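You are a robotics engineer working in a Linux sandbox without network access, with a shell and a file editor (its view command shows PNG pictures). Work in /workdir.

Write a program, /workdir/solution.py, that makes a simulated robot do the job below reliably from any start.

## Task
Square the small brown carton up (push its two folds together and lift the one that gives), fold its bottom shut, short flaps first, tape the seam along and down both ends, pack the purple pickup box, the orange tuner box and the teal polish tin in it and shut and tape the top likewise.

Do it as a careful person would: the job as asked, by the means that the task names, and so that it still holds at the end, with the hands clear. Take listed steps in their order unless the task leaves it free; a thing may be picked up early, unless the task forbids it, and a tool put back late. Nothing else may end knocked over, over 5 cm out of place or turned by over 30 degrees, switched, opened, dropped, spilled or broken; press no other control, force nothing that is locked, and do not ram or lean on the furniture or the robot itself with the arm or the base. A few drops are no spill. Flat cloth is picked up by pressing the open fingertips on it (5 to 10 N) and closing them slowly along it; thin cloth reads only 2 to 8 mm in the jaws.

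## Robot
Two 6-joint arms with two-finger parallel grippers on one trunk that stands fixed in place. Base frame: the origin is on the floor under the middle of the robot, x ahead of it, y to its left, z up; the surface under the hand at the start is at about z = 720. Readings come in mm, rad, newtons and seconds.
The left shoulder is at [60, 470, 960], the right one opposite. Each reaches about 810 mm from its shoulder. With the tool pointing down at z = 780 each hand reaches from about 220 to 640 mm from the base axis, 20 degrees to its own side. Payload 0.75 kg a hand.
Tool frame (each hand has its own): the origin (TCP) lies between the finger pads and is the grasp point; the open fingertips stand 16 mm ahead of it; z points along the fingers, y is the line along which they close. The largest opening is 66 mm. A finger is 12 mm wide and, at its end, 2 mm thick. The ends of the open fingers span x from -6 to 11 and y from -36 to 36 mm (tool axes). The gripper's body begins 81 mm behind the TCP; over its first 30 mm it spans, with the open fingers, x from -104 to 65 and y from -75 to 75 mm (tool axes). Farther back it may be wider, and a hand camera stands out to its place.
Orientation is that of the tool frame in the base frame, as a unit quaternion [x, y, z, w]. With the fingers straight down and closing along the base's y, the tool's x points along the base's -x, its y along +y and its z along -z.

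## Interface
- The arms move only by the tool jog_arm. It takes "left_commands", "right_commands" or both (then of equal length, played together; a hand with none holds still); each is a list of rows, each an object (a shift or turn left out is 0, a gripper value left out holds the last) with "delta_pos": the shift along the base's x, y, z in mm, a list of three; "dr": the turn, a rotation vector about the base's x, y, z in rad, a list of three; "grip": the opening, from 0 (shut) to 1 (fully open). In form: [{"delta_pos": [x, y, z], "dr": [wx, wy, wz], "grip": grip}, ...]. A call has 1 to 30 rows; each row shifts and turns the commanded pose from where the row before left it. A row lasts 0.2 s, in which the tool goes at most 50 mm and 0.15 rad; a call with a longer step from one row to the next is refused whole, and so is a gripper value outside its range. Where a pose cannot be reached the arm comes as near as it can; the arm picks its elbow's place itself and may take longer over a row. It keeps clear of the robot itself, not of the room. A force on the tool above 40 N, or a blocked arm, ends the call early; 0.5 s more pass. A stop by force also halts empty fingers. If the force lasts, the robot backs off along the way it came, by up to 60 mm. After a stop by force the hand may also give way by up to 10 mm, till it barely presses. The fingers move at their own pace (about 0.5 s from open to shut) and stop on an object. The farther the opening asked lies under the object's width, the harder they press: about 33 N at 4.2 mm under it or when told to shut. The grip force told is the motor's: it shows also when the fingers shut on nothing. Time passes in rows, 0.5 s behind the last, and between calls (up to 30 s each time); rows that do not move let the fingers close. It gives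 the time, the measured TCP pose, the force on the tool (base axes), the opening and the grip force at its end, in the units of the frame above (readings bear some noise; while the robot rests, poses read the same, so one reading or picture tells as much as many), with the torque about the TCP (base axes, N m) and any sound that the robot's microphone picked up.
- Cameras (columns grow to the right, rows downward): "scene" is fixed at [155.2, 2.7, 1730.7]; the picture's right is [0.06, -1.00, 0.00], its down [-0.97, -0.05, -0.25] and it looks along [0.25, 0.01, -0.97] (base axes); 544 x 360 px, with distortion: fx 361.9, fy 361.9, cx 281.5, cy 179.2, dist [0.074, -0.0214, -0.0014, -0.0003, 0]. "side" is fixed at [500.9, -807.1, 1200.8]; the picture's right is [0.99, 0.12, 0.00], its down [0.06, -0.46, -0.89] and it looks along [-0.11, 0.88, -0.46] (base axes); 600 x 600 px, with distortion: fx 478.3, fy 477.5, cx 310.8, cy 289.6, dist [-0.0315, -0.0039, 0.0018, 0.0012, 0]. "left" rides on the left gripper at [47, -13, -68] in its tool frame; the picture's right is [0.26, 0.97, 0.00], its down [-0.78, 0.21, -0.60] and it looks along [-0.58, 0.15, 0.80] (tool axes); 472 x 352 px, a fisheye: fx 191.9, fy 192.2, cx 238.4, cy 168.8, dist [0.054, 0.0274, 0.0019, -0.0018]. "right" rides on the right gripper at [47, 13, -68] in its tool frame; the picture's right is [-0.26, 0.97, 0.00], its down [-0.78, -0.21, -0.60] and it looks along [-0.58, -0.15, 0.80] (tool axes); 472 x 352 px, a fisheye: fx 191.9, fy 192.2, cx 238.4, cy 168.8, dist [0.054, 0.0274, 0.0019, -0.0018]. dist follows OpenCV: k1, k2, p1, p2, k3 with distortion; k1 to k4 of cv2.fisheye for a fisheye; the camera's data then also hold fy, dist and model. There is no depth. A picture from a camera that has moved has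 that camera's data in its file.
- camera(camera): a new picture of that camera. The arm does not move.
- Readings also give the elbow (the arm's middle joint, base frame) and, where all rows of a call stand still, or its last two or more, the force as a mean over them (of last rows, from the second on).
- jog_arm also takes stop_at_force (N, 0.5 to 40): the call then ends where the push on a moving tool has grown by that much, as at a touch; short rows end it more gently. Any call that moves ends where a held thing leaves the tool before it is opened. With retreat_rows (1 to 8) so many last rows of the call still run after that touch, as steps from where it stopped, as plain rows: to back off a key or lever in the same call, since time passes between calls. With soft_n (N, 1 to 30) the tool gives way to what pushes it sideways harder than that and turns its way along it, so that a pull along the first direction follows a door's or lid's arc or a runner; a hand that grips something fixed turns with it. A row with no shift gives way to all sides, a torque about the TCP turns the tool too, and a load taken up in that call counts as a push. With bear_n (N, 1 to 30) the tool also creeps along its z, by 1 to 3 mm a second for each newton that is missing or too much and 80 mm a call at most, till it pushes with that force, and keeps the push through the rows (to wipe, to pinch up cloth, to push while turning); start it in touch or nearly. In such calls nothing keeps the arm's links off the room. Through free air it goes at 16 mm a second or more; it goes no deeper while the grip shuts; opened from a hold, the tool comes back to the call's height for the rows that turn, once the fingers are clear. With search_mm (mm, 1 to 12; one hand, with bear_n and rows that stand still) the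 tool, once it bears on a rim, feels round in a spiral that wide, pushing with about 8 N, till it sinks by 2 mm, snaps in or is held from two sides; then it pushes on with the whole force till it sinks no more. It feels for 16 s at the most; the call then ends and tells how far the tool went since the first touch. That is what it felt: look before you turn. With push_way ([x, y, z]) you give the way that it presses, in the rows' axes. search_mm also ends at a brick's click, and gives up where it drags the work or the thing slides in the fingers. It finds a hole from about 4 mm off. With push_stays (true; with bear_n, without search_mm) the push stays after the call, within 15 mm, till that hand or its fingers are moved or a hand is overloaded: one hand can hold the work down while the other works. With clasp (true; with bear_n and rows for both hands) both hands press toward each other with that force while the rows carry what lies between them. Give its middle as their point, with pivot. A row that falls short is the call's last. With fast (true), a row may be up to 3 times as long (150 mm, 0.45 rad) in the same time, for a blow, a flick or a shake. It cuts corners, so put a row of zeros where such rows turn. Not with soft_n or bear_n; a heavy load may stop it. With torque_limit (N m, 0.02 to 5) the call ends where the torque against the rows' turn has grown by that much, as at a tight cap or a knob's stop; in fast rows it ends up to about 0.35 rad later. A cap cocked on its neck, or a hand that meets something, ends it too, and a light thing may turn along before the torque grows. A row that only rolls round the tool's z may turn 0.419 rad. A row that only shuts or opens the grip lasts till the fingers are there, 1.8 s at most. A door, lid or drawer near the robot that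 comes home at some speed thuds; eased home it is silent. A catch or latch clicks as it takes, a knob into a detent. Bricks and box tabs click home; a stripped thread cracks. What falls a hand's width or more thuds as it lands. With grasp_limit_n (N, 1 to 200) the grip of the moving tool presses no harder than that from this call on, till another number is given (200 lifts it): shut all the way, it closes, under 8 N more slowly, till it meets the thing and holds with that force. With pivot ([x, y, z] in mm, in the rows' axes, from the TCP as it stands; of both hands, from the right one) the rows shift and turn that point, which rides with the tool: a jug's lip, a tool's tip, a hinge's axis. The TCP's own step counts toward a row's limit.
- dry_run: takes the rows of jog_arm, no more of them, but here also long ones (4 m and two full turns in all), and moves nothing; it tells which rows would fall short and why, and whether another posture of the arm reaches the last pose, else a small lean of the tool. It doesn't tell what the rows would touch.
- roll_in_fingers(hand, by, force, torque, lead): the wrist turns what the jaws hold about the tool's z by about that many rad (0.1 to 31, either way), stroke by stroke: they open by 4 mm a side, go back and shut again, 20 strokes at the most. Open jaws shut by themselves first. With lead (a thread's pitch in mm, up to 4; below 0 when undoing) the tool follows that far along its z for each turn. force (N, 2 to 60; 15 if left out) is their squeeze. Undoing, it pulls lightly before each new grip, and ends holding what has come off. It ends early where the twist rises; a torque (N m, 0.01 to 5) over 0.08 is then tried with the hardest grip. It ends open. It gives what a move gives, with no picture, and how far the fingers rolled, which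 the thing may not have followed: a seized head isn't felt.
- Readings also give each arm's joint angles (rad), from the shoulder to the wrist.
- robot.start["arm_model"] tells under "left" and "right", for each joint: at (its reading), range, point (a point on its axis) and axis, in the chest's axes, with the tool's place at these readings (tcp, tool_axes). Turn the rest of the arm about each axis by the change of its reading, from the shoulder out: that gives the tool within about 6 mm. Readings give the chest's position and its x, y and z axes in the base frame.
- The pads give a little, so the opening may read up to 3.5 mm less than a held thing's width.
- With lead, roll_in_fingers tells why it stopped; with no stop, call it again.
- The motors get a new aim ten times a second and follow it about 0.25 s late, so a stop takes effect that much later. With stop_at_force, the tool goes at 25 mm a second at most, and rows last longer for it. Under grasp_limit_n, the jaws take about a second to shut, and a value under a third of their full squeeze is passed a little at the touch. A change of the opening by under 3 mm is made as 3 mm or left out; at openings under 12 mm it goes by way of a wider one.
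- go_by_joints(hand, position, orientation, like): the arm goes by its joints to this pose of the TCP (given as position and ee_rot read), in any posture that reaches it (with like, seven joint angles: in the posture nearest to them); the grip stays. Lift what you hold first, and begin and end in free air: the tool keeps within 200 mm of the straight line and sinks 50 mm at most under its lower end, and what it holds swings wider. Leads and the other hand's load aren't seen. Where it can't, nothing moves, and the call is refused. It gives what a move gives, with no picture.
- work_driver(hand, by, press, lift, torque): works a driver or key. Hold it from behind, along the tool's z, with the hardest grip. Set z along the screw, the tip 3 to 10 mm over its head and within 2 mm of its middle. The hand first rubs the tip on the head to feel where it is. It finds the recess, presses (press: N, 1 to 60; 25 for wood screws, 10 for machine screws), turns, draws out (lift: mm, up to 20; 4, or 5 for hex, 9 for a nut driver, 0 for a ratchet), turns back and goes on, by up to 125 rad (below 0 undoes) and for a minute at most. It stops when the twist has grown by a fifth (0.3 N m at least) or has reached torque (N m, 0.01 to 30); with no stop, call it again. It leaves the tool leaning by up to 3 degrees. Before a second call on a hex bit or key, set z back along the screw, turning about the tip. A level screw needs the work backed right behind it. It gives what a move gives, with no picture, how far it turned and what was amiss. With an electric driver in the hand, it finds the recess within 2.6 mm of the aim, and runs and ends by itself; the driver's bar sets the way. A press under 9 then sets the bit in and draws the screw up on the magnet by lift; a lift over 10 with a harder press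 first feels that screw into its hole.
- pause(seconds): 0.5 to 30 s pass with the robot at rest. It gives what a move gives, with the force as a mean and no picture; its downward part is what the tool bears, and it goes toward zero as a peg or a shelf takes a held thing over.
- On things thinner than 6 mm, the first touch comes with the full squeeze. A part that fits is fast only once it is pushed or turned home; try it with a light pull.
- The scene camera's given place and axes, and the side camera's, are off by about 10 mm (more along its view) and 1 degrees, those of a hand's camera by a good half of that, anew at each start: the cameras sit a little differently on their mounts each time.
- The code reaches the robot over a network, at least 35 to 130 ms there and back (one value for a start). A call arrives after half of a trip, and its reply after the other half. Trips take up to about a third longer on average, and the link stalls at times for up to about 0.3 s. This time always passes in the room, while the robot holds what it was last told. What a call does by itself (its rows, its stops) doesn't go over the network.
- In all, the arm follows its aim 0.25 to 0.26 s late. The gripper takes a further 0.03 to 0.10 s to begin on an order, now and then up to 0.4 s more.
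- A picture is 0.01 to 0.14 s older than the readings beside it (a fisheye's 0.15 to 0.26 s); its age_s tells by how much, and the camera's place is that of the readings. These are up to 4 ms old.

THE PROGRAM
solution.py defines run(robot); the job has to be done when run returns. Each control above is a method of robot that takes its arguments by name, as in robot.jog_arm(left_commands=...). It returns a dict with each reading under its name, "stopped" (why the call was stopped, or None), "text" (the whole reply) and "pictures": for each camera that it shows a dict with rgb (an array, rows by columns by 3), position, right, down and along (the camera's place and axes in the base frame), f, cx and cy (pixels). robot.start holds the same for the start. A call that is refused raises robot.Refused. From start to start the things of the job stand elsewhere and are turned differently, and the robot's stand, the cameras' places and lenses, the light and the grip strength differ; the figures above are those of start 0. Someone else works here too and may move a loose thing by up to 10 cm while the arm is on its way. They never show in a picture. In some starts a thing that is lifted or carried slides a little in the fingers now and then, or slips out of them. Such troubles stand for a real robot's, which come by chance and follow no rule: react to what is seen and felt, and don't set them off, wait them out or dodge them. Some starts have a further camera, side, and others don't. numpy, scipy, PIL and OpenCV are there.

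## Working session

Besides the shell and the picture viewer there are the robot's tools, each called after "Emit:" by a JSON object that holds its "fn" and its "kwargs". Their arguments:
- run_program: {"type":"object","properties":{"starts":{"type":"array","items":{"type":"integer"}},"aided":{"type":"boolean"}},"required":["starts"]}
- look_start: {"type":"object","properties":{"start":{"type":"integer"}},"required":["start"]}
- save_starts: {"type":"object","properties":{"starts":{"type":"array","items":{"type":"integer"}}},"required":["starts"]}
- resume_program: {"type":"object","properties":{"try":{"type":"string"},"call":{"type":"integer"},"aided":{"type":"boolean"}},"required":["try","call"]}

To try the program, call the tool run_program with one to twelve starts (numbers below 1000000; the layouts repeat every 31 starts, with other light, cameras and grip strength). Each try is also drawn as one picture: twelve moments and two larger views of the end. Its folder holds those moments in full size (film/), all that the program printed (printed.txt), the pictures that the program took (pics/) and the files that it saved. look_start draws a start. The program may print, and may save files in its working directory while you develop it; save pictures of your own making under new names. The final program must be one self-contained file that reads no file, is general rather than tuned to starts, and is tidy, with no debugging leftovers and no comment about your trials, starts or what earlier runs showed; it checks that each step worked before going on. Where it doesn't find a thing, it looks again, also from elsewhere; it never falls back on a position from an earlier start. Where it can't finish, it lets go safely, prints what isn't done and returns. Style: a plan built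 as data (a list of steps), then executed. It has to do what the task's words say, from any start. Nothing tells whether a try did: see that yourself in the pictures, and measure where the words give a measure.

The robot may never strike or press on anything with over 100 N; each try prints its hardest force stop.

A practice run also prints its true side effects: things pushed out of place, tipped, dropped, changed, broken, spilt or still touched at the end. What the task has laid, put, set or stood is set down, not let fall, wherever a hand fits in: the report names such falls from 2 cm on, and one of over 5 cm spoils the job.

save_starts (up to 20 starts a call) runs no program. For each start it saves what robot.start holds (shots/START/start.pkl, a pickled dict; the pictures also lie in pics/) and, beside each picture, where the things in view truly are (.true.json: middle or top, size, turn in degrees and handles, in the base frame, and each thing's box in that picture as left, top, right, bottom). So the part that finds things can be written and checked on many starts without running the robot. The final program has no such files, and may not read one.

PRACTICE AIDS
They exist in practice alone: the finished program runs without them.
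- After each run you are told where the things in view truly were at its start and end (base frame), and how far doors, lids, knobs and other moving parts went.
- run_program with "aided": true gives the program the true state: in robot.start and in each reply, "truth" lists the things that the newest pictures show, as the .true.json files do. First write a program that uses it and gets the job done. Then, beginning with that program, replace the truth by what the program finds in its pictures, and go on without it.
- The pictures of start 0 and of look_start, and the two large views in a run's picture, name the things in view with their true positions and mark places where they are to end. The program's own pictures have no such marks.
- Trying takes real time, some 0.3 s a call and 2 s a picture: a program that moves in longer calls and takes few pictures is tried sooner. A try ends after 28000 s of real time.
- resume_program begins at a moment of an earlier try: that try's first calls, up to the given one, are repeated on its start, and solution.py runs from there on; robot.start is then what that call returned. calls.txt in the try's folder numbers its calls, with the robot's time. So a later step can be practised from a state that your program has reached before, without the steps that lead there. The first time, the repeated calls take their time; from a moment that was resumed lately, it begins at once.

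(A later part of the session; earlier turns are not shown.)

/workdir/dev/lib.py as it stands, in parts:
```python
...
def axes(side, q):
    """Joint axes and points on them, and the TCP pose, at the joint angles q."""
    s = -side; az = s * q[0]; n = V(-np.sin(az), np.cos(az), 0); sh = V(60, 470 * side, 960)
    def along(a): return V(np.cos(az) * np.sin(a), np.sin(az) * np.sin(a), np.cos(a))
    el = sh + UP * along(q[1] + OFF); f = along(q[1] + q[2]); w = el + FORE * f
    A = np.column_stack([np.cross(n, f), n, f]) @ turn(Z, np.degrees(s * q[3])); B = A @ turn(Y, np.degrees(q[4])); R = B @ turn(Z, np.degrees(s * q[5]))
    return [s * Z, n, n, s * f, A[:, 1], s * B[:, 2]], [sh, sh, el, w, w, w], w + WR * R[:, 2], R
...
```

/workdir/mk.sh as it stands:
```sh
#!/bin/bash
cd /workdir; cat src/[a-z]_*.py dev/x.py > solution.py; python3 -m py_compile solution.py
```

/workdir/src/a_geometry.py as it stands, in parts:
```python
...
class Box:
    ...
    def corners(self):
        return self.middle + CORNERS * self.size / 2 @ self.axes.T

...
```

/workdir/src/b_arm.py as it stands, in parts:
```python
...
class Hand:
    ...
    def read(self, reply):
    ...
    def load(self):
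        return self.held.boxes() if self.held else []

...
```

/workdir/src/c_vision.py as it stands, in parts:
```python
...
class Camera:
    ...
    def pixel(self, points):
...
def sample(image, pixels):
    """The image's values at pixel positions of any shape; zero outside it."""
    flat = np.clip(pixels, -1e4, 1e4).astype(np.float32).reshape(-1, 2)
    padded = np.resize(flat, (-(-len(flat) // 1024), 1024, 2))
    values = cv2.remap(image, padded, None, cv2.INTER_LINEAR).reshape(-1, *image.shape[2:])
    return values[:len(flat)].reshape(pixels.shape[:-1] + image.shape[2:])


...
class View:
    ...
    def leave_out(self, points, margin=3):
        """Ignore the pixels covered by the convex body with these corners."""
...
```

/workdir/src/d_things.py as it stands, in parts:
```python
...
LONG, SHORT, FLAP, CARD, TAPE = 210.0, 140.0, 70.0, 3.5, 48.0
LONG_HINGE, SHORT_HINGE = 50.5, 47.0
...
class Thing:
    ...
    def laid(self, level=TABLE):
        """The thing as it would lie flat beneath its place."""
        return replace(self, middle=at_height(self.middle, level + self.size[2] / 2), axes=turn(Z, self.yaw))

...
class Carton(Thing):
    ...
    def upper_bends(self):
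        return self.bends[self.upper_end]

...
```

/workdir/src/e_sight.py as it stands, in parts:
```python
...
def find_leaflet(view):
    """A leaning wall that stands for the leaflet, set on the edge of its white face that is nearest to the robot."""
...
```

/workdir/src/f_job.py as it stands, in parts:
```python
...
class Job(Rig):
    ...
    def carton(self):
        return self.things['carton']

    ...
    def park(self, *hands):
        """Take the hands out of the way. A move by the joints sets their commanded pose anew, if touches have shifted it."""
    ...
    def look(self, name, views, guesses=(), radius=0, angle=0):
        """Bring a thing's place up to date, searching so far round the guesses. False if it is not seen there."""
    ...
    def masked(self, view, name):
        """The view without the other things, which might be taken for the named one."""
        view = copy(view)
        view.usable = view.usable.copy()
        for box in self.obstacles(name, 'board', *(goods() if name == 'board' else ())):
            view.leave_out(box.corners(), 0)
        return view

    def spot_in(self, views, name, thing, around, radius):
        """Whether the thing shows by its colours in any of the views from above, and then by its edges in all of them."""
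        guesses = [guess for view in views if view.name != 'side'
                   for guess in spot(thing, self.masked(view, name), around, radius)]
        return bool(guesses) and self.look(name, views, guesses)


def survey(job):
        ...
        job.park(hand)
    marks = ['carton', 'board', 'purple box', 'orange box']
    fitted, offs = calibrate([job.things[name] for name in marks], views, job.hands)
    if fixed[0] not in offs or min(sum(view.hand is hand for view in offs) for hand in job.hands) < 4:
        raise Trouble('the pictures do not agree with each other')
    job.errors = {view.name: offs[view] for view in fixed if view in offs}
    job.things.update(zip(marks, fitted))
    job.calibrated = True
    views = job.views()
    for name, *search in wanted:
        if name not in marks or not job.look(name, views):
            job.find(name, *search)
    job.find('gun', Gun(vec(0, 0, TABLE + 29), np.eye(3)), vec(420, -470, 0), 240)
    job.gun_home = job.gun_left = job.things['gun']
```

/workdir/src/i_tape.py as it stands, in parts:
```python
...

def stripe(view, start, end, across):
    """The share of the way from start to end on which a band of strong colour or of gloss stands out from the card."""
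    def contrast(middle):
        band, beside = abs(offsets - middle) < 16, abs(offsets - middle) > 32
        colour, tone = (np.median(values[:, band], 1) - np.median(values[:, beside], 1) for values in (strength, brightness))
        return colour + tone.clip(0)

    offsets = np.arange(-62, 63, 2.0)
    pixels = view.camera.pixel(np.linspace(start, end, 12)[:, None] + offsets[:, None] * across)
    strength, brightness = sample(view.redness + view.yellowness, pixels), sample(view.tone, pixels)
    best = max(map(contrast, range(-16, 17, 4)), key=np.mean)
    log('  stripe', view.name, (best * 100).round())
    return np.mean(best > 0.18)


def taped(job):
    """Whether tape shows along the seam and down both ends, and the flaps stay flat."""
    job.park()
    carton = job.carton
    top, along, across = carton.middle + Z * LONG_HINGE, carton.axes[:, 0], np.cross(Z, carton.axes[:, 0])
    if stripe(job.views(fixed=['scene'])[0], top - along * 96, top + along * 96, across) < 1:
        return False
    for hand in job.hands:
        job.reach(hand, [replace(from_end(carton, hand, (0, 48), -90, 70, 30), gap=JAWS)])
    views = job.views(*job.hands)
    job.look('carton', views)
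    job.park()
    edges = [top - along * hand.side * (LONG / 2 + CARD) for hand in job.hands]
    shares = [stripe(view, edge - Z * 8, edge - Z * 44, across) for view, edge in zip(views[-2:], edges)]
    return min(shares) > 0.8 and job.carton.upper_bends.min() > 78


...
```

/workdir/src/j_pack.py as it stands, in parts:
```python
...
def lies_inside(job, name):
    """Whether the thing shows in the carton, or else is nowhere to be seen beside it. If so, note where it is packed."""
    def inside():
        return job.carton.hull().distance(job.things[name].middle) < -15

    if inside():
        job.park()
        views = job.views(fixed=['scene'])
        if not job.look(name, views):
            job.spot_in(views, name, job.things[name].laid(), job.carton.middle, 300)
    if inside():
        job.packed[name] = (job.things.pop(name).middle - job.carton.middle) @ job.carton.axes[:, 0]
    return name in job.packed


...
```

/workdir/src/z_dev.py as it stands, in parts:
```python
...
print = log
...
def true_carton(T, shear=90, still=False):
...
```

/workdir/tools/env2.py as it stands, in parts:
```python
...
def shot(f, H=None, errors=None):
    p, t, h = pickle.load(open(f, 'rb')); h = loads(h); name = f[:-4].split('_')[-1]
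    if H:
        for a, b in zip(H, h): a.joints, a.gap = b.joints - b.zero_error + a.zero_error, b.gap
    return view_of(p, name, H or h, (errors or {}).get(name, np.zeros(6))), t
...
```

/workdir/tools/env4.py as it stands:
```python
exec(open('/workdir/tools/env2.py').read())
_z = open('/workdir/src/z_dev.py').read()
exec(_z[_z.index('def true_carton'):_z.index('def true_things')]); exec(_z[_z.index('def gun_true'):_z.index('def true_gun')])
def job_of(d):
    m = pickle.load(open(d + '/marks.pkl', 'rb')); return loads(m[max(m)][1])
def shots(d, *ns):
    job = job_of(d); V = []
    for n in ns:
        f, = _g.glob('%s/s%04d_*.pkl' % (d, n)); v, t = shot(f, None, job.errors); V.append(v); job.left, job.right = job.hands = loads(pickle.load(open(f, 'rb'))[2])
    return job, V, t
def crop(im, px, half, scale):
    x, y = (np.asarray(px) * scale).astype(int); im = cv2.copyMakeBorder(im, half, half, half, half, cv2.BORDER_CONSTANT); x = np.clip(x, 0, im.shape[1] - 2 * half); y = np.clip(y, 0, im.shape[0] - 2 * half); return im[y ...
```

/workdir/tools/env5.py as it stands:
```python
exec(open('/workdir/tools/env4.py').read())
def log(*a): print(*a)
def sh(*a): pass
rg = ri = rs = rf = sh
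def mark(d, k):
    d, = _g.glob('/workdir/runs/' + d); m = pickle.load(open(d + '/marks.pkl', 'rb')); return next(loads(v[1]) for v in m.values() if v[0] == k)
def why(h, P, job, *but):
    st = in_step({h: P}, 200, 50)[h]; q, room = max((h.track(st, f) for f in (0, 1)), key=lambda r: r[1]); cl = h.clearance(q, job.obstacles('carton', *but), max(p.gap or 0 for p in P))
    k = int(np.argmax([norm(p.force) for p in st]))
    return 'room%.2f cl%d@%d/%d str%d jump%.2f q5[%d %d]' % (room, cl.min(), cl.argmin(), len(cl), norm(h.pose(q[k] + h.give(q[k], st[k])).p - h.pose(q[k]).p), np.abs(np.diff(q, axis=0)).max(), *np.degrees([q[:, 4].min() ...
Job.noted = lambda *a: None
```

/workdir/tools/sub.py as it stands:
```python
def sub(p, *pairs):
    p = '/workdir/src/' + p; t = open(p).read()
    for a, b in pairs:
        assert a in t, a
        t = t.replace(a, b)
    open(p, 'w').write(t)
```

View /workdir/view/m.png

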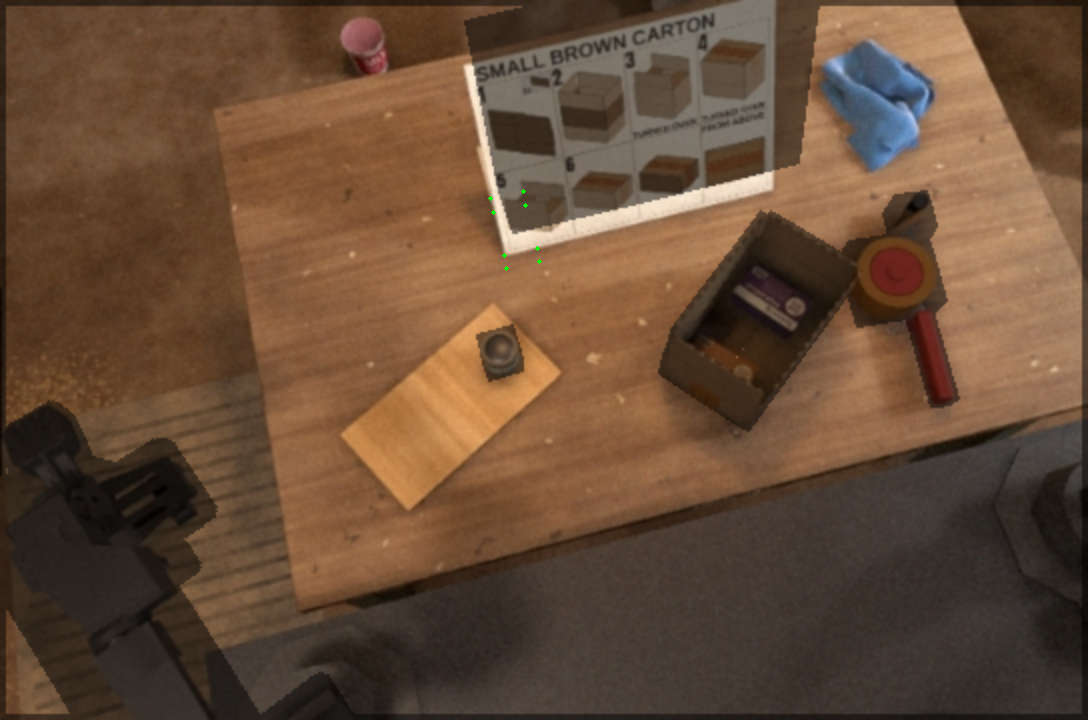

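```bash
cd /workdir && cat > /tmp/e.py <<'E'
exec(open('/workdir/tools/sub.py').read())
sub('f_job.py', ('''    views = job.views()
    for name, *search in wanted:
        if name not in marks''', '''    views = job.views()
    job.leaflet = find_leaflet(views[0])
    for name, *search in wanted:
        if name not in marks'''),
('''            view.leave_out(box.corners(), 0)
        return view
''', '''            view.leave_out(box.corners(), 0)
        for box in self.leaflet:
            view.leave_out(box.corners(), 4)
        return view
'''))
sub('j_pack.py', ('''    if inside():
        job.park()
        views = job.views(fixed=['scene'])
        if not job.look(name, views):
            job.spot_in(views, name, job.things[name].laid(), job.carton.middle, 300)
''', '''    if inside():
        job.park()
        views, expected = job.views(fixed=['scene']), job.things[name]
        if not job.look(name, views) and job.spot_in(views, name, expected.laid(), job.carton.middle, 300):
            if not job.spot_in(job.views(job.left), name, job.things[name], job.things[name].middle, 170):
                job.things[name] = expected
'''))
E
python3 /tmp/e.py; ./mk.sh; cat > /tmp/st.py <<'E'
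exec(open('/workdir/tools/env5.py').read())
import re
data = []
for d in sorted(_g.glob('/workdir/runs/08[2-9]*') + _g.glob('/workdir/runs/09*') + _g.glob('/workdir/runs/10[24]*')):
    try: L = open(d + '/log.txt').read().split('\n'); job = job_of(d)
    except Exception: continue
    if not hasattr(job, 'shift0'): continue
    for l in L:
        m = re.match(r'(\d+)  stripe scene', l)
        if not m or not _g.glob('%s/s%04d_scene.pkl' % (d, int(m[1]))): continue
        v, t = shot('%s/s%04d_scene.pkl' % (d, int(m[1])), None, job.errors)
        c = true_carton(t, still=True); c.middle = c.middle + job.shift0
        top, along, across = c.middle + Z * LONG_HINGE, c.axes[:, 0], np.cross(Z, c.axes[:, 0])
        offsets = np.arange(-62, 63, 2.0)
        px = v.camera.pixel(np.linspace(top - along * 96, top + along * 96, 12)[:, None] + offsets[:, None] * across)
        data.append((d[14:], int(m[1]), c.bends[c.upper_end].round(), np.array([sample(p, px) for p in (v.redness, v.yellowness, v.tone)]), l))
pickle.dump(data, open('/tmp/st.pkl', 'wb')); print(len(data))
E
OMP_NUM_THREADS=1 python3 /tmp/st.py; cat > /tmp/st2.py <<'E'
import pickle, numpy as np, re
data = pickle.load(open('/tmp/st.pkl', 'rb')); offsets = np.arange(-62, 63, 2.0)
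def score(D, f):
    def contrast(middle):
        band, beside = abs(offsets - middle) < 16, abs(offsets - middle) > 32
        r, y, t = (np.median(v[:, band], 1) - np.median(v[:, beside], 1) for v in D)
        return f(r + y, t, r, y)
    return max(map(contrast, range(-16, 17, 4)), key=np.mean)
F = {'now': lambda c, t, r, y: c + t.clip(0), 'clip both': lambda c, t, r, y: c.clip(0) + t.clip(0), 'abs': lambda c, t, r, y: abs(c) + t.clip(0), 'y': lambda c, t, r, y: y.clip(0) + r.clip(0) + t.clip(0), 'c+1.5t': lambda c, t, r, y: c + 1.5 * t.clip(0), 'c+2t': lambda c, t, r, y: c + 2 * t.clip(0)}
for name, f in F.items():
    flat = [(score(x[3], f).min(), x[0], x[1]) for x in data if x[2][0] > 85]; up = [(score(x[3], f).min(), x[0], x[1]) for x in data if x[2][0] <= 85]
    print(name, len(flat), 'flat low', ['%.2f %s:%d' % s for s in sorted(flat)[:22] if not ('104_start3074' in s[1] and s[2] > 410)], '\n    open high', len(up), ['%.2f %s:%d' % s for s in sorted(up)[-4:]])
E
python3 /tmp/st2.py | sed "s/_start/_/g; s/'//g"
```

```text
516
now 290 flat low [-0.04 095_139:529, -0.04 095_139:645, -0.03 095_139:635, -0.03 095_139:441, -0.02 092_99:947, -0.01 092_99:1078, -0.01 083_51:369, -0.01 102_3071:529, -0.00 092_120:455, 0.00 092_99:1068, 0.00 092_99:937, 0.00 092_120:356, 0.01 090_69:530, 0.01 082_37:364, 0.01 082_39:337, 0.02 082_44:353, 0.02 092_120:590, 0.02 092_71:601, 0.02 092_71:428, 0.03 092_67:1040, 0.03 092_71:453, 0.04 104_3079:1109] 
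    open high 226 [0.17 084_71:821, 0.17 084_71:776, 0.18 094_138:812, 0.19 092_97:796]
clip both 290 flat low [0.00 083_51:369, 0.00 092_99:947, 0.00 102_3071:529, 0.00 092_99:937, 0.01 092_99:1078, 0.01 082_37:364, 0.02 092_71:601, 0.02 092_99:1068, 0.02 092_71:428, 0.03 092_67:1040, 0.03 090_69:530, 0.03 092_71:453, 0.03 092_120:455, 0.04 092_120:356, 0.04 104_3079:1109, 0.04 082_39:337, 0.04 092_67:1050, 0.04 092_120:590, 0.04 092_109:454, 0.04 095_139:529, 0.04 095_139:441, 0.05 082_44:353] 
    open high 226 [0.21 084_71:821, 0.21 084_71:875, 0.22 084_71:776, 0.23 092_71:1174]
abs 290 flat low [0.00 092_99:937, 0.00 092_99:947, 0.01 083_51:369, 0.02 092_99:1078, 0.02 092_99:1068, 0.02 092_71:428, 0.02 092_71:601, 0.03 102_3071:529, 0.03 092_67:1040, 0.03 092_71:453, 0.03 090_69:530, 0.04 104_3079:1109, 0.04 092_67:1050, 0.04 092_109:454, 0.04 092_120:455, 0.04 095_139:529, 0.05 092_120:356, 0.05 082_39:337, 0.05 082_37:364, 0.05 092_120:590, 0.06 082_44:353, 0.06 092_109:429] 
    open high 226 [0.26 092_71:1174, 0.27 099_3041:797, 0.28 104_3098:300, 0.32 084_72:806]
y 290 flat low [0.00 083_51:369, 0.00 092_99:947, 0.00 092_99:937, 0.00 102_3071:529, 0.01 092_99:1078, 0.01 082_37:364, 0.02 092_71:601, 0.02 092_99:1068, 0.02 092_71:428, 0.03 092_67:1040, 0.03 090_69:530, 0.03 092_71:453, 0.03 092_120:455, 0.04 092_120:356, 0.04 104_3079:1109, 0.04 082_39:337, 0.04 092_67:1050, 0.04 092_120:590, 0.04 092_109:454, 0.04 095_139:529, 0.04 095_139:441, 0.05 082_44:353] 
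    open high 226 [0.21 084_71:252, 0.21 084_71:875, 0.23 092_71:1174, 0.23 084_71:776]
c+1.5t 290 flat low [-0.05 082_37:364, -0.02 092_99:947, -0.02 095_139:529, -0.01 083_51:369, -0.01 102_3071:529, -0.01 092_99:1078, -0.00 095_139:441, -0.00 095_139:645, 0.00 092_99:937, 0.01 095_139:635, 0.02 092_120:356, 0.02 082_39:337, 0.02 092_99:1068, 0.03 092_71:428, 0.03 092_71:601, 0.03 090_69:530, 0.03 092_71:453, 0.04 092_120:455, 0.04 104_3079:1109, 0.04 092_67:1040, 0.04 092_109:454, 0.05 092_120:590] 
    open high 226 [0.25 092_71:1174, 0.27 084_71:821, 0.28 084_71:848, 0.31 084_71:776]
c+2t 290 flat low [-0.03 082_37:364, -0.01 092_99:947, -0.01 083_51:369, -0.01 102_3071:529, 0.00 092_99:937, 0.00 095_139:529, 0.01 092_99:1078, 0.01 092_71:428, 0.02 092_71:453, 0.02 095_139:441, 0.03 092_99:1068, 0.03 095_139:645, 0.03 092_71:601, 0.04 104_3079:1109, 0.04 092_109:454, 0.04 095_139:635, 0.05 092_67:1040, 0.05 092_120:356, 0.06 090_69:530, 0.06 092_120:455, 0.06 092_67:1050, 0.06 082_39:337] 
    open high 226 [0.36 092_71:1174, 0.38 084_71:848, 0.38 084_71:821, 0.42 084_71:776]
```

```bash
cd /workdir && python3 - <<'E'
s = open('/tmp/st.py').read()
s = s.replace("]), l))", "]), l, sample(v.rgb.astype(np.float32), v.camera.pixel(np.linspace(top - along * 115, top + along * 115, 150)[None] + np.linspace(-75, 75, 90)[:, None, None] * across)).astype(np.uint8)))")
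open('/tmp/st.py', 'w').write(s)
E
OMP_NUM_THREADS=1 python3 /tmp/st.py; cat >> /tmp/st2.py <<'E'
import cv2
flat = sorted([(score(x[3], F['clip both']).min(), score(x[3], F['now']).min(), x) for x in data if x[2][0] > 85], key=lambda r: r[0])
keep, last = [], set()
for a, b, x in flat:
    key = (x[0], round(a, 1), x[1] > 700 or '3074' in x[0])
    if key not in last: keep.append((a, b, x)); last.add(key)
tiles = []
for a, b, x in keep[14:74]:
    t = np.zeros((104, 150, 3), np.uint8); t[14:] = x[5]; cv2.putText(t, '%d/%d %s:%d' % (a * 100, b * 100, x[0].replace('_start', '_'), x[1]), (1, 11), 0, 0.38, (255, 255, 255)); tiles.append(t)
cv2.imwrite('/workdir/view/m.png', np.vstack([np.hstack(tiles[i:i + 10]) for i in range(0, 60, 10)])[..., ::-1])
E
python3 /tmp/st2.py > /dev/null
```

```text
516
```

View /workdir/view/m.png

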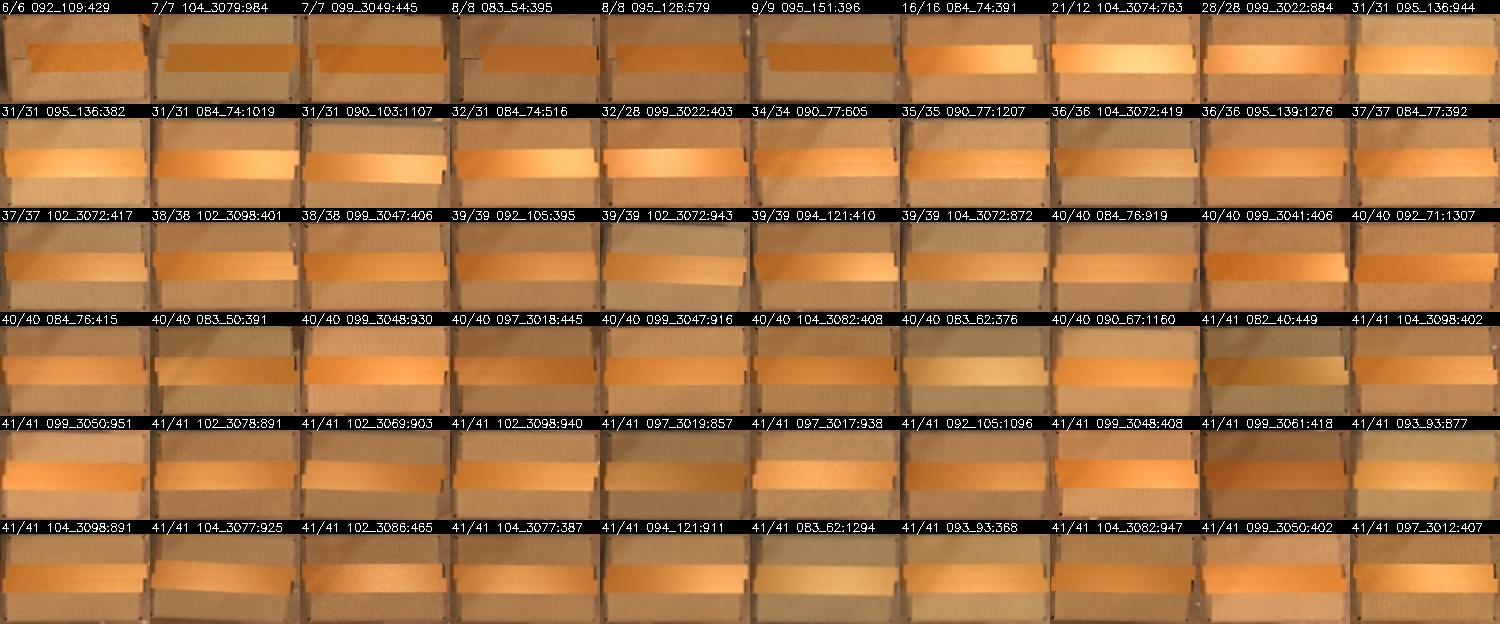

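```bash
cd /workdir && cat > /tmp/st3.py <<'E'
exec(open('/tmp/st2.py').read().split('F = {')[0])
F = {'clip both': lambda c, t, r, y: c.clip(0) + t.clip(0), 'max': lambda c, t, r, y: np.maximum(c, t + abs(c)), 'chan': lambda c, t, r, y: np.maximum(c, t + abs(r) + abs(y))}
base = lambda x: score(x[3], F['clip both']).min()
for name, f in F.items():
    full = sorted((score(x[3], f).min(), x[0]) for x in data if x[2][0] > 85 and base(x) > 0.19); part = sorted((score(x[3], f).min(), x[0]) for x in data if x[2][0] > 85 and base(x) <= 0.19); up = sorted(score(x[3], f).min() for x in data if x[2][0] <= 85)
    print(name, 'full', ['%.2f %s' % s for s in full[:14:2]], '\n   part', ['%.2f %s' % s for s in part[-4:]], '\n   open', np.percentile(up, [50, 90, 97, 100]).round(2))
E
python3 /tmp/st3.py | sed "s/_start/_/g; s/'//g"; cat > /tmp/en.py <<'E'
exec(open('/workdir/tools/env5.py').read())
import re
data = []
for d in sorted(_g.glob('/workdir/runs/09[2-9]*') + _g.glob('/workdir/runs/10[24]*')):
    try: L = open(d + '/log.txt').read().split('\n'); job = job_of(d)
    except Exception: continue
    if not hasattr(job, 'shift0'): continue
    for l in L:
        m = re.match(r'(\d+)  stripe (left|right)', l)
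        if not m: continue
        f = max(f for f in _g.glob('%s/s*_%s.pkl' % (d, m[2])) if int(f.split('/')[-1][1:5]) <= int(m[1]))
        v, t = shot(f, None, job.errors)
        c = true_carton(t, still=True); c.middle = c.middle + job.shift0
        top, along, across = c.middle + Z * LONG_HINGE, c.axes[:, 0], np.cross(Z, c.axes[:, 0])
        edge = top - along * v.hand.side * (LONG / 2 + CARD); offsets = np.arange(-62, 63, 2.0)
        px = v.camera.pixel(np.linspace(edge - Z * 8, edge - Z * 44, 12)[:, None] + offsets[:, None] * across)
        data.append((d[14:], int(m[1]), m[2], np.array([sample(p, px) for p in (v.redness, v.yellowness, v.tone)]), l, sample(v.rgb.astype(np.float32), v.camera.pixel(np.linspace(edge + Z * 5, edge - Z * 85, 90)[:, None] + np.linspace(-75, 75, 150)[:, None] * across)).astype(np.uint8)))
pickle.dump(data, open('/tmp/en.pkl', 'wb')); print(len(data))
E
OMP_NUM_THREADS=1 python3 /tmp/en.py; cat > /tmp/en2.py <<'E'
exec(open('/tmp/st2.py').read().split('F = {')[0].replace('st.pkl', 'en.pkl'))
import cv2
now, chan = lambda c, t, r, y: c + t.clip(0), lambda c, t, r, y: np.maximum(c, t + abs(r) + abs(y))
rows = sorted([(np.sort(score(x[3], now))[2], np.sort(score(x[3], chan))[2], x) for x in data], key=lambda r: r[0]); tiles = []
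for a, b, x in rows[:30]:
    t = np.zeros((104, 150, 3), np.uint8); t[14:] = x[5]; cv2.putText(t, '%d/%d %s:%d%s' % (a * 100, b * 100, x[0].replace('_start', '_'), x[1], x[2][0]), (1, 11), 0, 0.38, (255, 255, 255)); tiles.append(t)
cv2.imwrite('/workdir/view/m.png', np.vstack([np.hstack(tiles[i:i + 10]) for i in range(0, 30, 10)])[..., ::-1])
E
python3 /tmp/en2.py
```

```text
clip both full [0.22 104_3074, 0.22 104_3074, 0.22 104_3074, 0.23 104_3074, 0.23 104_3074, 0.31 095_136, 0.32 084_74] 
   part [0.10 095_151, 0.12 095_151, 0.17 084_74, 0.17 084_74] 
   open [0.02 0.14 0.19 0.23]
max full [0.22 104_3074, 0.22 104_3074, 0.23 104_3074, 0.23 104_3074, 0.25 104_3074, 0.31 095_136, 0.32 084_74] 
   part [0.10 095_151, 0.12 095_151, 0.17 084_74, 0.17 084_74] 
   open [0.06 0.19 0.25 0.32]
chan full [0.30 104_3074, 0.31 095_136, 0.32 104_3074, 0.32 104_3074, 0.32 104_3074, 0.33 104_3074, 0.35 099_3022] 
   part [0.10 095_151, 0.12 095_151, 0.17 084_74, 0.17 084_74] 
   open [0.06 0.2  0.25 0.32]
368
```

View /workdir/view/m.png

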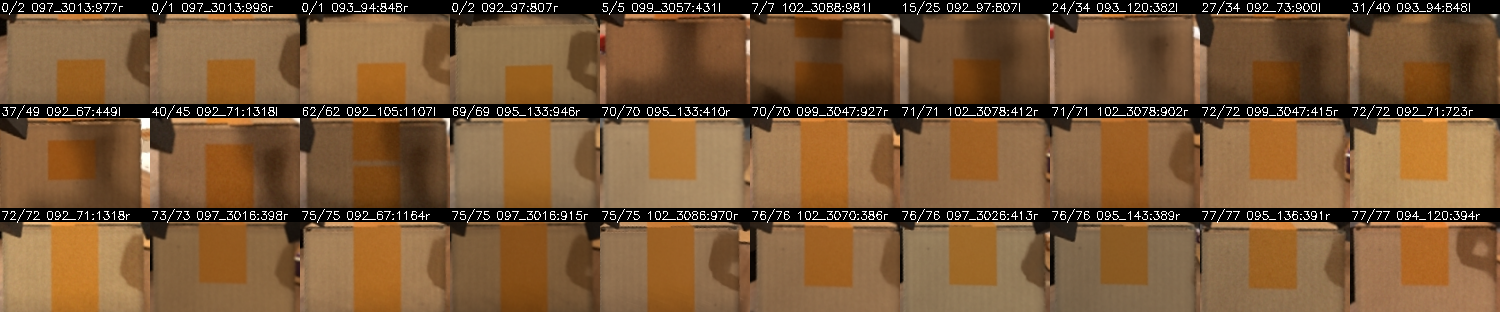

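```bash
cd /workdir && cat > /tmp/en3.py <<'E'
exec(open('/tmp/st2.py').read().split('F = {')[0].replace('st.pkl', 'en.pkl'))
rows = sorted([(np.sort(score(x[3], lambda c, t, r, y: c))[:3], x) for x in data], key=lambda r: r[0][1])
for a, x in rows[:22]: print((a * 100).round(), x[0], x[1], x[2][0], (score(x[3], lambda c, t, r, y: c) * 100).round()[[0, 1, 2, 9, 10, 11]])
E
python3 /tmp/en3.py
```

```text
[-0. -0. -0.] 092_start97 807 r [ 1. -0.  0.  0.  0.  5.]
[-0.  0.  0.] 097_start3013 977 r [-0.  0.  0.  2. 36. 83.]
[-1.  0.  0.] 097_start3013 998 r [ 1.  1.  1.  2. 38. 83.]
[-0.  0.  0.] 093_start94 848 r [-0.  1.  1.  1.  1. 31.]
[0. 1. 2.] 092_start71 1318 l [ 2.  0.  1. 87. 86. 92.]
[1. 1. 1.] 093_start120 382 l [1. 2. 2. 1. 1. 1.]
[0. 1. 2.] 093_start94 848 l [ 4.  2.  2.  0.  8. 45.]
[1. 3. 5.] 092_start67 449 l [ 3.  1.  5. 89. 90. 90.]
[3. 3. 3.] 092_start97 807 l [ 3.  3.  3.  6. 39. 88.]
[2. 3. 4.] 092_start73 900 l [ 4.  3.  4.  2. 11. 65.]
[4. 5. 5.] 099_start3057 431 l [13.  9. 11.  5.  5.  4.]
[6. 7. 7.] 102_start3088 981 l [96. 94. 94.  6.  7. 34.]
[11. 43. 58.] 092_start105 1107 l [93. 90. 90. 43. 11. 58.]
[68. 69. 69.] 095_start133 946 r [71. 70. 69. 70. 71. 72.]
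[70. 70. 70.] 095_start133 410 r [70. 70. 71. 72. 72. 73.]
[68. 70. 70.] 099_start3047 927 r [72. 72. 70. 74. 74. 75.]
[71. 71. 72.] 099_start3047 415 r [74. 73. 71. 72. 74. 72.]
[71. 72. 72.] 102_start3078 412 r [73. 72. 73. 74. 74. 74.]
[71. 72. 72.] 102_start3078 902 r [72. 73. 71. 75. 78. 77.]
[71. 72. 72.] 092_start71 723 r [73. 72. 73. 74. 74. 75.]
[71. 72. 72.] 092_start71 1318 r [71. 73. 72. 76. 76. 77.]
[73. 74. 74.] 097_start3016 398 r [74. 73. 74. 77. 76. 77.]
```

```bash
cd /workdir && python3 - <<'E'
import pickle, re, numpy as np
rows = []
for x in pickle.load(open('/tmp/en.pkl', 'rb')):
    v = np.array(re.search(r'\[(.*)\]', x[4])[1].split(), float); rows.append((v[:10].min(), x[0], x[1], x[2][0], v[[0, 1, 8, 9, 11]]))
for r in sorted(rows, key=lambda r: r[0])[10:19]: print(*r)
E
cat > /tmp/e.py <<'E'
exec(open('/workdir/tools/sub.py').read())
sub('i_tape.py', ('''def stripe(view, start, end, across):
    """The share of the way from start to end on which a band of strong colour or of gloss stands out from the card."""
    def contrast(middle):
        band, beside = abs(offsets - middle) < 16, abs(offsets - middle) > 32
        colour, tone = (np.median(values[:, band], 1) - np.median(values[:, beside], 1) for values in (strength, brightness))
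        return colour + tone.clip(0)

    offsets = np.arange(-62, 63, 2.0)
    pixels = view.camera.pixel(np.linspace(start, end, 12)[:, None] + offsets[:, None] * across)
    strength, brightness = sample(view.redness + view.yellowness, pixels), sample(view.tone, pixels)
    best = max(map(contrast, range(-16, 17, 4)), key=np.mean)
    log('  stripe', view.name, (best * 100).round())
    return np.mean(best > 0.18)
''', '''def stripe(view, start, end, across, glossy=False):
    """The least by which a band stands out from the card on the way from start to end, by its colour or by glare."""
    def contrast(middle):
        band, beside = abs(offsets - middle) < 16, abs(offsets - middle) > 32
        red, yellow, tone = np.median(values[..., band], -1) - np.median(values[..., beside], -1)
        return np.maximum(red + yellow, glossy * (tone + abs(red) + abs(yellow)))

    offsets = np.arange(-62, 63, 2.0)
    pixels = view.camera.pixel(np.linspace(start, end, 12)[:, None] + offsets[:, None] * across)
    values = np.array([sample(plane, pixels) for plane in (view.redness, view.yellowness, view.tone)])
    best = max(map(contrast, range(-16, 17, 4)), key=np.mean)
    log('  stripe', view.name, (best * 100).round())
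    return best.min()
'''), ('''top + along * 96, across) < 1:''', '''top + along * 96, across, glossy=True) < 0.16:'''),
('''    shares = [stripe(view, edge - Z * 8, edge - Z * 44, across) for view, edge in zip(views[-2:], edges)]
    return min(shares) > 0.8 and job.carton.upper_bends.min() > 78
''', '''    ends = [stripe(view, edge - Z * 9, edge - Z * 38, across) for view, edge in zip(views[-2:], edges)]
    return min(ends) > 0.3 and job.carton.upper_bends.min() > 78
'''))
E
python3 /tmp/e.py; ./mk.sh; awk '$1>=930&&$1<=985' runs/104_start3079/log.txt | grep -v "heard" | cut -c1-150; awk '$1>=1062&&$1<=1081' runs/104_start3079/log.txt | cut -c1-150;  awk '$1>=1180&&$1<=1200' runs/104_start3079/log.txt | cut -c1-150
```

```text
36.0 092_start71 1318 l [36. 40. 95. 95. 92.]
38.0 092_start67 449 l [41. 40. 84. 85. 87.]
68.0 092_start105 1107 l [94. 93. 92. 68. 54.]
68.0 095_start133 946 r [71. 71. 70. 70. 72.]
69.0 099_start3047 927 r [72. 72. 75. 73. 77.]
70.0 095_start133 410 r [70. 70. 72. 71. 72.]
71.0 092_start71 723 r [73. 72. 74. 74. 75.]
71.0 092_start71 1318 r [71. 73. 74. 76. 78.]
71.0 099_start3047 415 r [73. 73. 73. 72. 72.]
930 (120 -16 54 -3 0 3) R[122 -30 -18] L53 t9 y8 in [13 2 -3] [3 -7 -7] e[-2 1 -2] f[0 -3 -4] o24 C[391 -145] d-52 
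931 (120 -16 54 -4 0 3) R[122 -41 -21] L53 t10 y12 in [11 1 -3] [5 -11 -9] e[-8 1 -4] f[5 2 -5] o24 C[391 -145] d-52 
932 (120 -16 54 -8 0 7) R[124 -44 -21] L51 t8 y18 in [12 1 -3] [12 -15 -15] e[-15 0 0] f[6 1 -4] o27 C[391 -145] d-52 
933 (120 -35 54 -8 1 11) R[123 -47 -42] L51 t9 y19 in [13 1 -3] [13 -16 -16] e[-18 -3 1] f[2 -3 -3] o27 C[391 -145] d-52 
934 (120 -62 48 -8 1 13) R[125 -46 -63] L47 t11 y17 in [12 0 -2] [13 -16 -16] e[-16 -3 3] f[12 2 -4] o27 C[391 -145] d-52 
935 (148 -58 50) R[174 -38 -77] L40 t6 y14 in [14 0 -2] [7 -8 -10] e[-3 -2 0] f[-4 -3 -3] o24 C[391 -145] d-52 
938 (144 -16 53 0 0 -1) R[173 -47 -33] L43 t5 y15 in [17 2 8] [7 -8 -10] e[1 0 3] f[-3 -2 -3] o24 C[391 -145] d-52 
939 (116 -16 54 0 0 1) R[143 -47 -40] L44 t6 y15 in [16 2 8] [6 -8 -10] e[-2 -1 -3] f[5 4 -6] o24 C[391 -145] d-52 
940 (120 -16 54 -3 0 3) R[123 -43 -19] L51 t7 y13 in [16 2 9] [7 -9 -10] e[-11 3 5] f[-2 -2 -4] o24 C[391 -145] d-52 
941 (120 -16 54 -4 0 3) R[122 -44 -19] L51 t8 y12 in [17 2 9] [6 -9 -10] e[-8 3 3] f[5 2 -3] o24 C[391 -145] d-52 
942 (120 -16 54 -8 0 7) R[122 -48 -18] L52 t7 y16 in [17 1 9] [12 -13 -14] e[-11 2 3] f[5 -1 -3] o26 C[391 -145] d-52 
943 (120 -35 54 -8 1 11) R[123 -51 -38] L52 t8 y17 in [17 2 9] [13 -14 -15] e[-15 -2 4] f[3 -3 -3] o27 C[391 -145] d-52 
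944 (120 -62 48 -8 1 13) R[124 -52 -62] L47 t10 y16 in [17 2 9] [13 -14 -15] e[-13 -2 5] f[11 2 -3] o27 C[391 -145] d-52 
945 (148 -58 50) R[175 -44 -73] L41 t5 y13 in [17 2 9] [7 -7 -9] e[2 -2 5] f[-4 -3 -4] o24 C[391 -145] d-52 
948 (144 -16 53 0 0 -1) R[169 -23 -35] L45 t5 y13 in [13 0 -13] [6 -7 -9] e[2 0 1] f[-1 -1 -4] o24 C[391 -145] d-52 
949 (116 -16 54 0 0 1) R[139 -24 -41] L46 t5 y14 in [13 0 -12] [6 -7 -9] e[-1 -2 -5] f[6 5 -6] o24 C[391 -145] d-52 
950 (120 -16 54 -3 0 3) R[122 -18 -23] L51 t7 y11 in [14 1 -12] [6 -7 -9] e[-7 2 3] f[-2 -4 -4] o24 C[391 -145] d-52 
951 (120 -16 54 -4 0 3) R[123 -19 -23] L52 t7 y10 in [14 1 -12] [6 -7 -10] e[-3 1 -1] f[7 2 -5] o24 C[391 -145] d-52 
952 (120 -16 54 -8 0 7) R[124 -28 -22] L52 t7 y16 in [12 0 -12] [12 -12 -14] e[-9 1 2] f[6 -1 -4] o27 C[391 -145] d-52 
953 (120 -35 54 -8 1 11) R[123 -28 -41] L52 t7 y16 in [12 0 -12] [13 -13 -15] e[-12 -3 3] f[2 -5 -2] o27 C[391 -145] d-52 
954 (120 -62 48 -8 1 13) R[125 -26 -67] L48 t9 y14 in [12 0 -12] [13 -13 -15] e[-10 -3 4] f[11 4 -5] o27 C[391 -145] d-52 
955 (148 -58 50) R[170 -15 -77] L42 t4 y10 in [16 0 -12] [5 -4 -8] e[4 -3 1] f[-5 -3 -4] o24 C[391 -145] d-52 
955 tape the top: the tape does not take hold
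955 TROUBLE [('tape', 2420), ('tape_second_half', 2361), ('lay', 2339)] [(553, 'purple pickup box'), (595, 'orange tuner box'), (734, 'purple pickup b
960  l e[1 3 -2] f[0 0 20] o1 r e[-6 4 -2] f[0 -6 -3] o24 C[391 -145 772] d-52 th87 B[0 0 90 0]
962 (160 np.float64(-57) 45) R[172 -27 -87] L38 t5 y10 in [18 1 -1] [5 -4 -8] e[-7 -3 -12] f[5 5 -6] o24 C[391 -145] d-52 
963 (160 60 20) R[167 4 36] L15 t1 y-3 in [21 2 1] [-3 7 -5] e[-6 -4 -12] f[3 4 -4] o23 C[391 -145] d-52 
967 left off C[391 -145 772] d-52 th87 B[0 0 90 0]
972 over home R[-435 -140 -89] L21 t20 y-49 in [19 3 5] [3 1 -5] e[0 1 -1] f[0 -1 -3] o22 C[391 -145] d-52 
976 down R[-415 -129 -78] L88 t57 y-2 in [12 3 2] [2 -39 0] e[1 1 0] f[1 -3 0] o22 C[391 -145] d-52 
983  look carton m0.52 n225 err [-1 -2 0] th-1 [0 0 0 0] C[391 -145 772] d-52 th87 B[0 0 90 0]
984  stripe scene [12 71 72 74 77 78 78 79 80 78 77 76]
1063 (144 -16 53 0 0 -1) R[171 -47 -38] L43 t5 y14 in [18 2 9] [7 -8 -10] e[0 0 -2] f[1 2 -7] o24 C[391 -145] d-52 
1064 (116 -16 54 0 0 1) R[137 -45 -35] L45 t4 y14 in [18 2 9] [8 -8 -10] e[-4 0 1] f[6 4 -5] o24 C[391 -145] d-52 
1065 (120 -16 54 -3 0 3) R[123 -40 -18] L50 t6 y11 in [18 2 9] [7 -8 -10] e[-9 3 8] f[-3 -3 -5] o24 C[391 -145] d-52 
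1066 (120 -16 54 -4 0 3) R[121 -43 -17] L51 t7 y10 in [19 2 8] [6 -8 -10] e[-6 2 5] f[6 0 -4] o24 C[391 -145] d-52 
1067 (120 -16 54 -8 0 7) R[122 -48 -16] L51 t6 y15 in [19 2 9] [13 -13 -14] e[-10 2 7] f[6 0 -2] o27 C[391 -145] d-52 
1068 (120 -35 54 -8 1 11) R[123 -51 -37] L51 t7 y16 in [19 2 9] [13 -14 -15] e[-13 -2 7] f[5 -1 -2] o27 C[391 -145] d-52 
1069 (120 -62 48 -8 1 13) R[124 -48 -62] L46 t8 y15 in [19 2 9] [14 -14 -15] e[-11 -2 7] f[12 3 -4] o27 C[391 -145] d-52 
1070 (148 -58 50) R[169 -41 -71] L42 t4 y11 in [20 2 10] [6 -6 -9] e[0 -1 7] f[-4 -3 -4] o24 C[391 -145] d-52 
1073 (144 -16 53 0 0 -1) R[161 -21 -40] L45 t4 y11 in [16 0 -12] [6 -6 -9] e[-3 -2 -3] f[5 3 -4] o24 C[391 -145] d-52 
1074 (116 -16 54 0 0 1) R[133 -19 -44] L46 t4 y11 in [16 0 -12] [5 -5 -9] e[-2 -3 -8] f[5 4 -5] o24 C[391 -145] d-52 
1075 (120 -16 54 -3 0 3) R[122 -16 -30] L50 t6 y8 in [16 1 -12] [5 -6 -9] e[-3 -1 -5] f[0 -2 -4] o24 C[391 -145] d-52 
1076 (120 -16 54 -4 0 3) R[122 -18 -32] L51 t6 y8 in [17 1 -12] [7 -6 -9] e[-2 -1 -8] f[7 2 -4] o24 C[391 -145] d-52 
1077 (120 -16 54 -8 0 7) R[123 -26 -30] L51 t5 y15 in [15 0 -12] [14 -12 -15] e[-9 -1 -3] f[5 -1 -3] o28 C[391 -145] d-52 
1078 (120 -35 54 -8 1 11) R[123 -26 -47] L51 t6 y14 in [16 0 -12] [13 -12 -15] e[-10 -3 0] f[6 -2 -2] o28 C[391 -145] d-52 
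1079 (120 -62 48 -8 1 13) R[124 -24 -69] L47 t7 y13 in [15 0 -11] [14 -12 -15] e[-8 -5 2] f[13 3 -3] o28 C[391 -145] d-52 
1080 (148 -58 50) R[164 -14 -79] L42 t3 y8 in [18 0 -12] [6 -3 -8] e[0 -4 -2] f[-4 -4 -4] o24 C[391 -145] d-52 
1080 tape the top: the tape does not take hold
1080 TROUBLE [('tape', 2420), ('tape_second_half', 2361), ('lay', 2339)] [(553, 'purple pickup box'), (595, 'orange tuner box'), (734, 'purple pickup 
1181 (144 -16 53 0 0 -1) R[136 -4 -12] L54 t2 y1 in [13 4 -5] [1 6 0] e[1 0 0] f[-5 -3 -4] o22 C[391 -145] d-52 
1182 (116 -16 54 0 0 1) R[121 -4 -25] L52 t2 y-1 in [13 4 -4] [0 7 -2] e[7 -5 -7] f[8 4 -6] o22 C[391 -145] d-52 
1183  ! heard: rip
1183 (120 -16 54 -3 0 3) R[120 2 -19] L52 t4 y-3 in [13 5 -3] [0 7 -6] e[4 0 -2] f[2 -2 -4] o23 C[391 -145] d-52 
1184 (120 -16 54 -4 0 3) R[121 3 -21] L52 t3 y-1 in [14 5 -4] [3 6 -7] e[5 0 -3] f[8 3 -4] o24 C[391 -145] d-52 
1185  ! heard: rip
1185 (120 -16 54 -8 0 7) R[122 -3 -23] L52 t0 y4 in [14 4 -3] [12 1 -12] e[3 0 -2] f[9 -1 -3] o26 C[391 -145] d-52 
1186 (120 -35 54 -8 1 11) R[123 -1 -40] L52 t0 y5 in [14 4 -3] [13 1 -13] e[0 -2 2] f[4 -4 -3] o27 C[392 -146] d-52 
1187  ! heard: rip, snap, rip
1187 (120 -62 48 -8 1 13) R[123 -1 -70] L46 t1 y5 in [14 3 -3] [14 1 -13] e[0 -2 -1] f[13 3 -4] o27 C[392 -146] d-52 
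1188  ! heard: snap
1188 (120 -62 41 -7 0 12) R[123 -2 -67] L41 t2 y4 in [14 3 -3] [14 1 -13] e[1 -3 1] f[13 3 -6] o27 C[392 -146] d-52 
1189 (120 -61 34 -7 0 12) R[128 0 -59] L34 t2 y3 in [13 3 -3] [14 1 -14] e[3 -2 7] f[13 3 -1] o27 C[392 -146] d-52 
1190 (123 -60 26 -6 0 10) R[135 1 -54] L25 t2 y4 in [13 2 -3] [15 1 -13] e[3 2 12] f[11 4 2] o27 C[392 -146] d-52 
1191 (160 np.float64(-29) np.float64(36)) R[179 5 -44] L29 t-3 y5 in [14 2 -2] [7 7 -9] e[0 -1 0] f[-4 -3 -4] o24 C[392 -146] d-52 
1192 (160 60 20) R[179 12 49] L13 t-2 y6 in [15 1 -2] [7 9 -8] e[-3 1 -2] f[1 1 -6] o24 C[392 -146] d-52 
1196 left off C[392 -146 772] d-52 th87 B[0 0 90 0]
```

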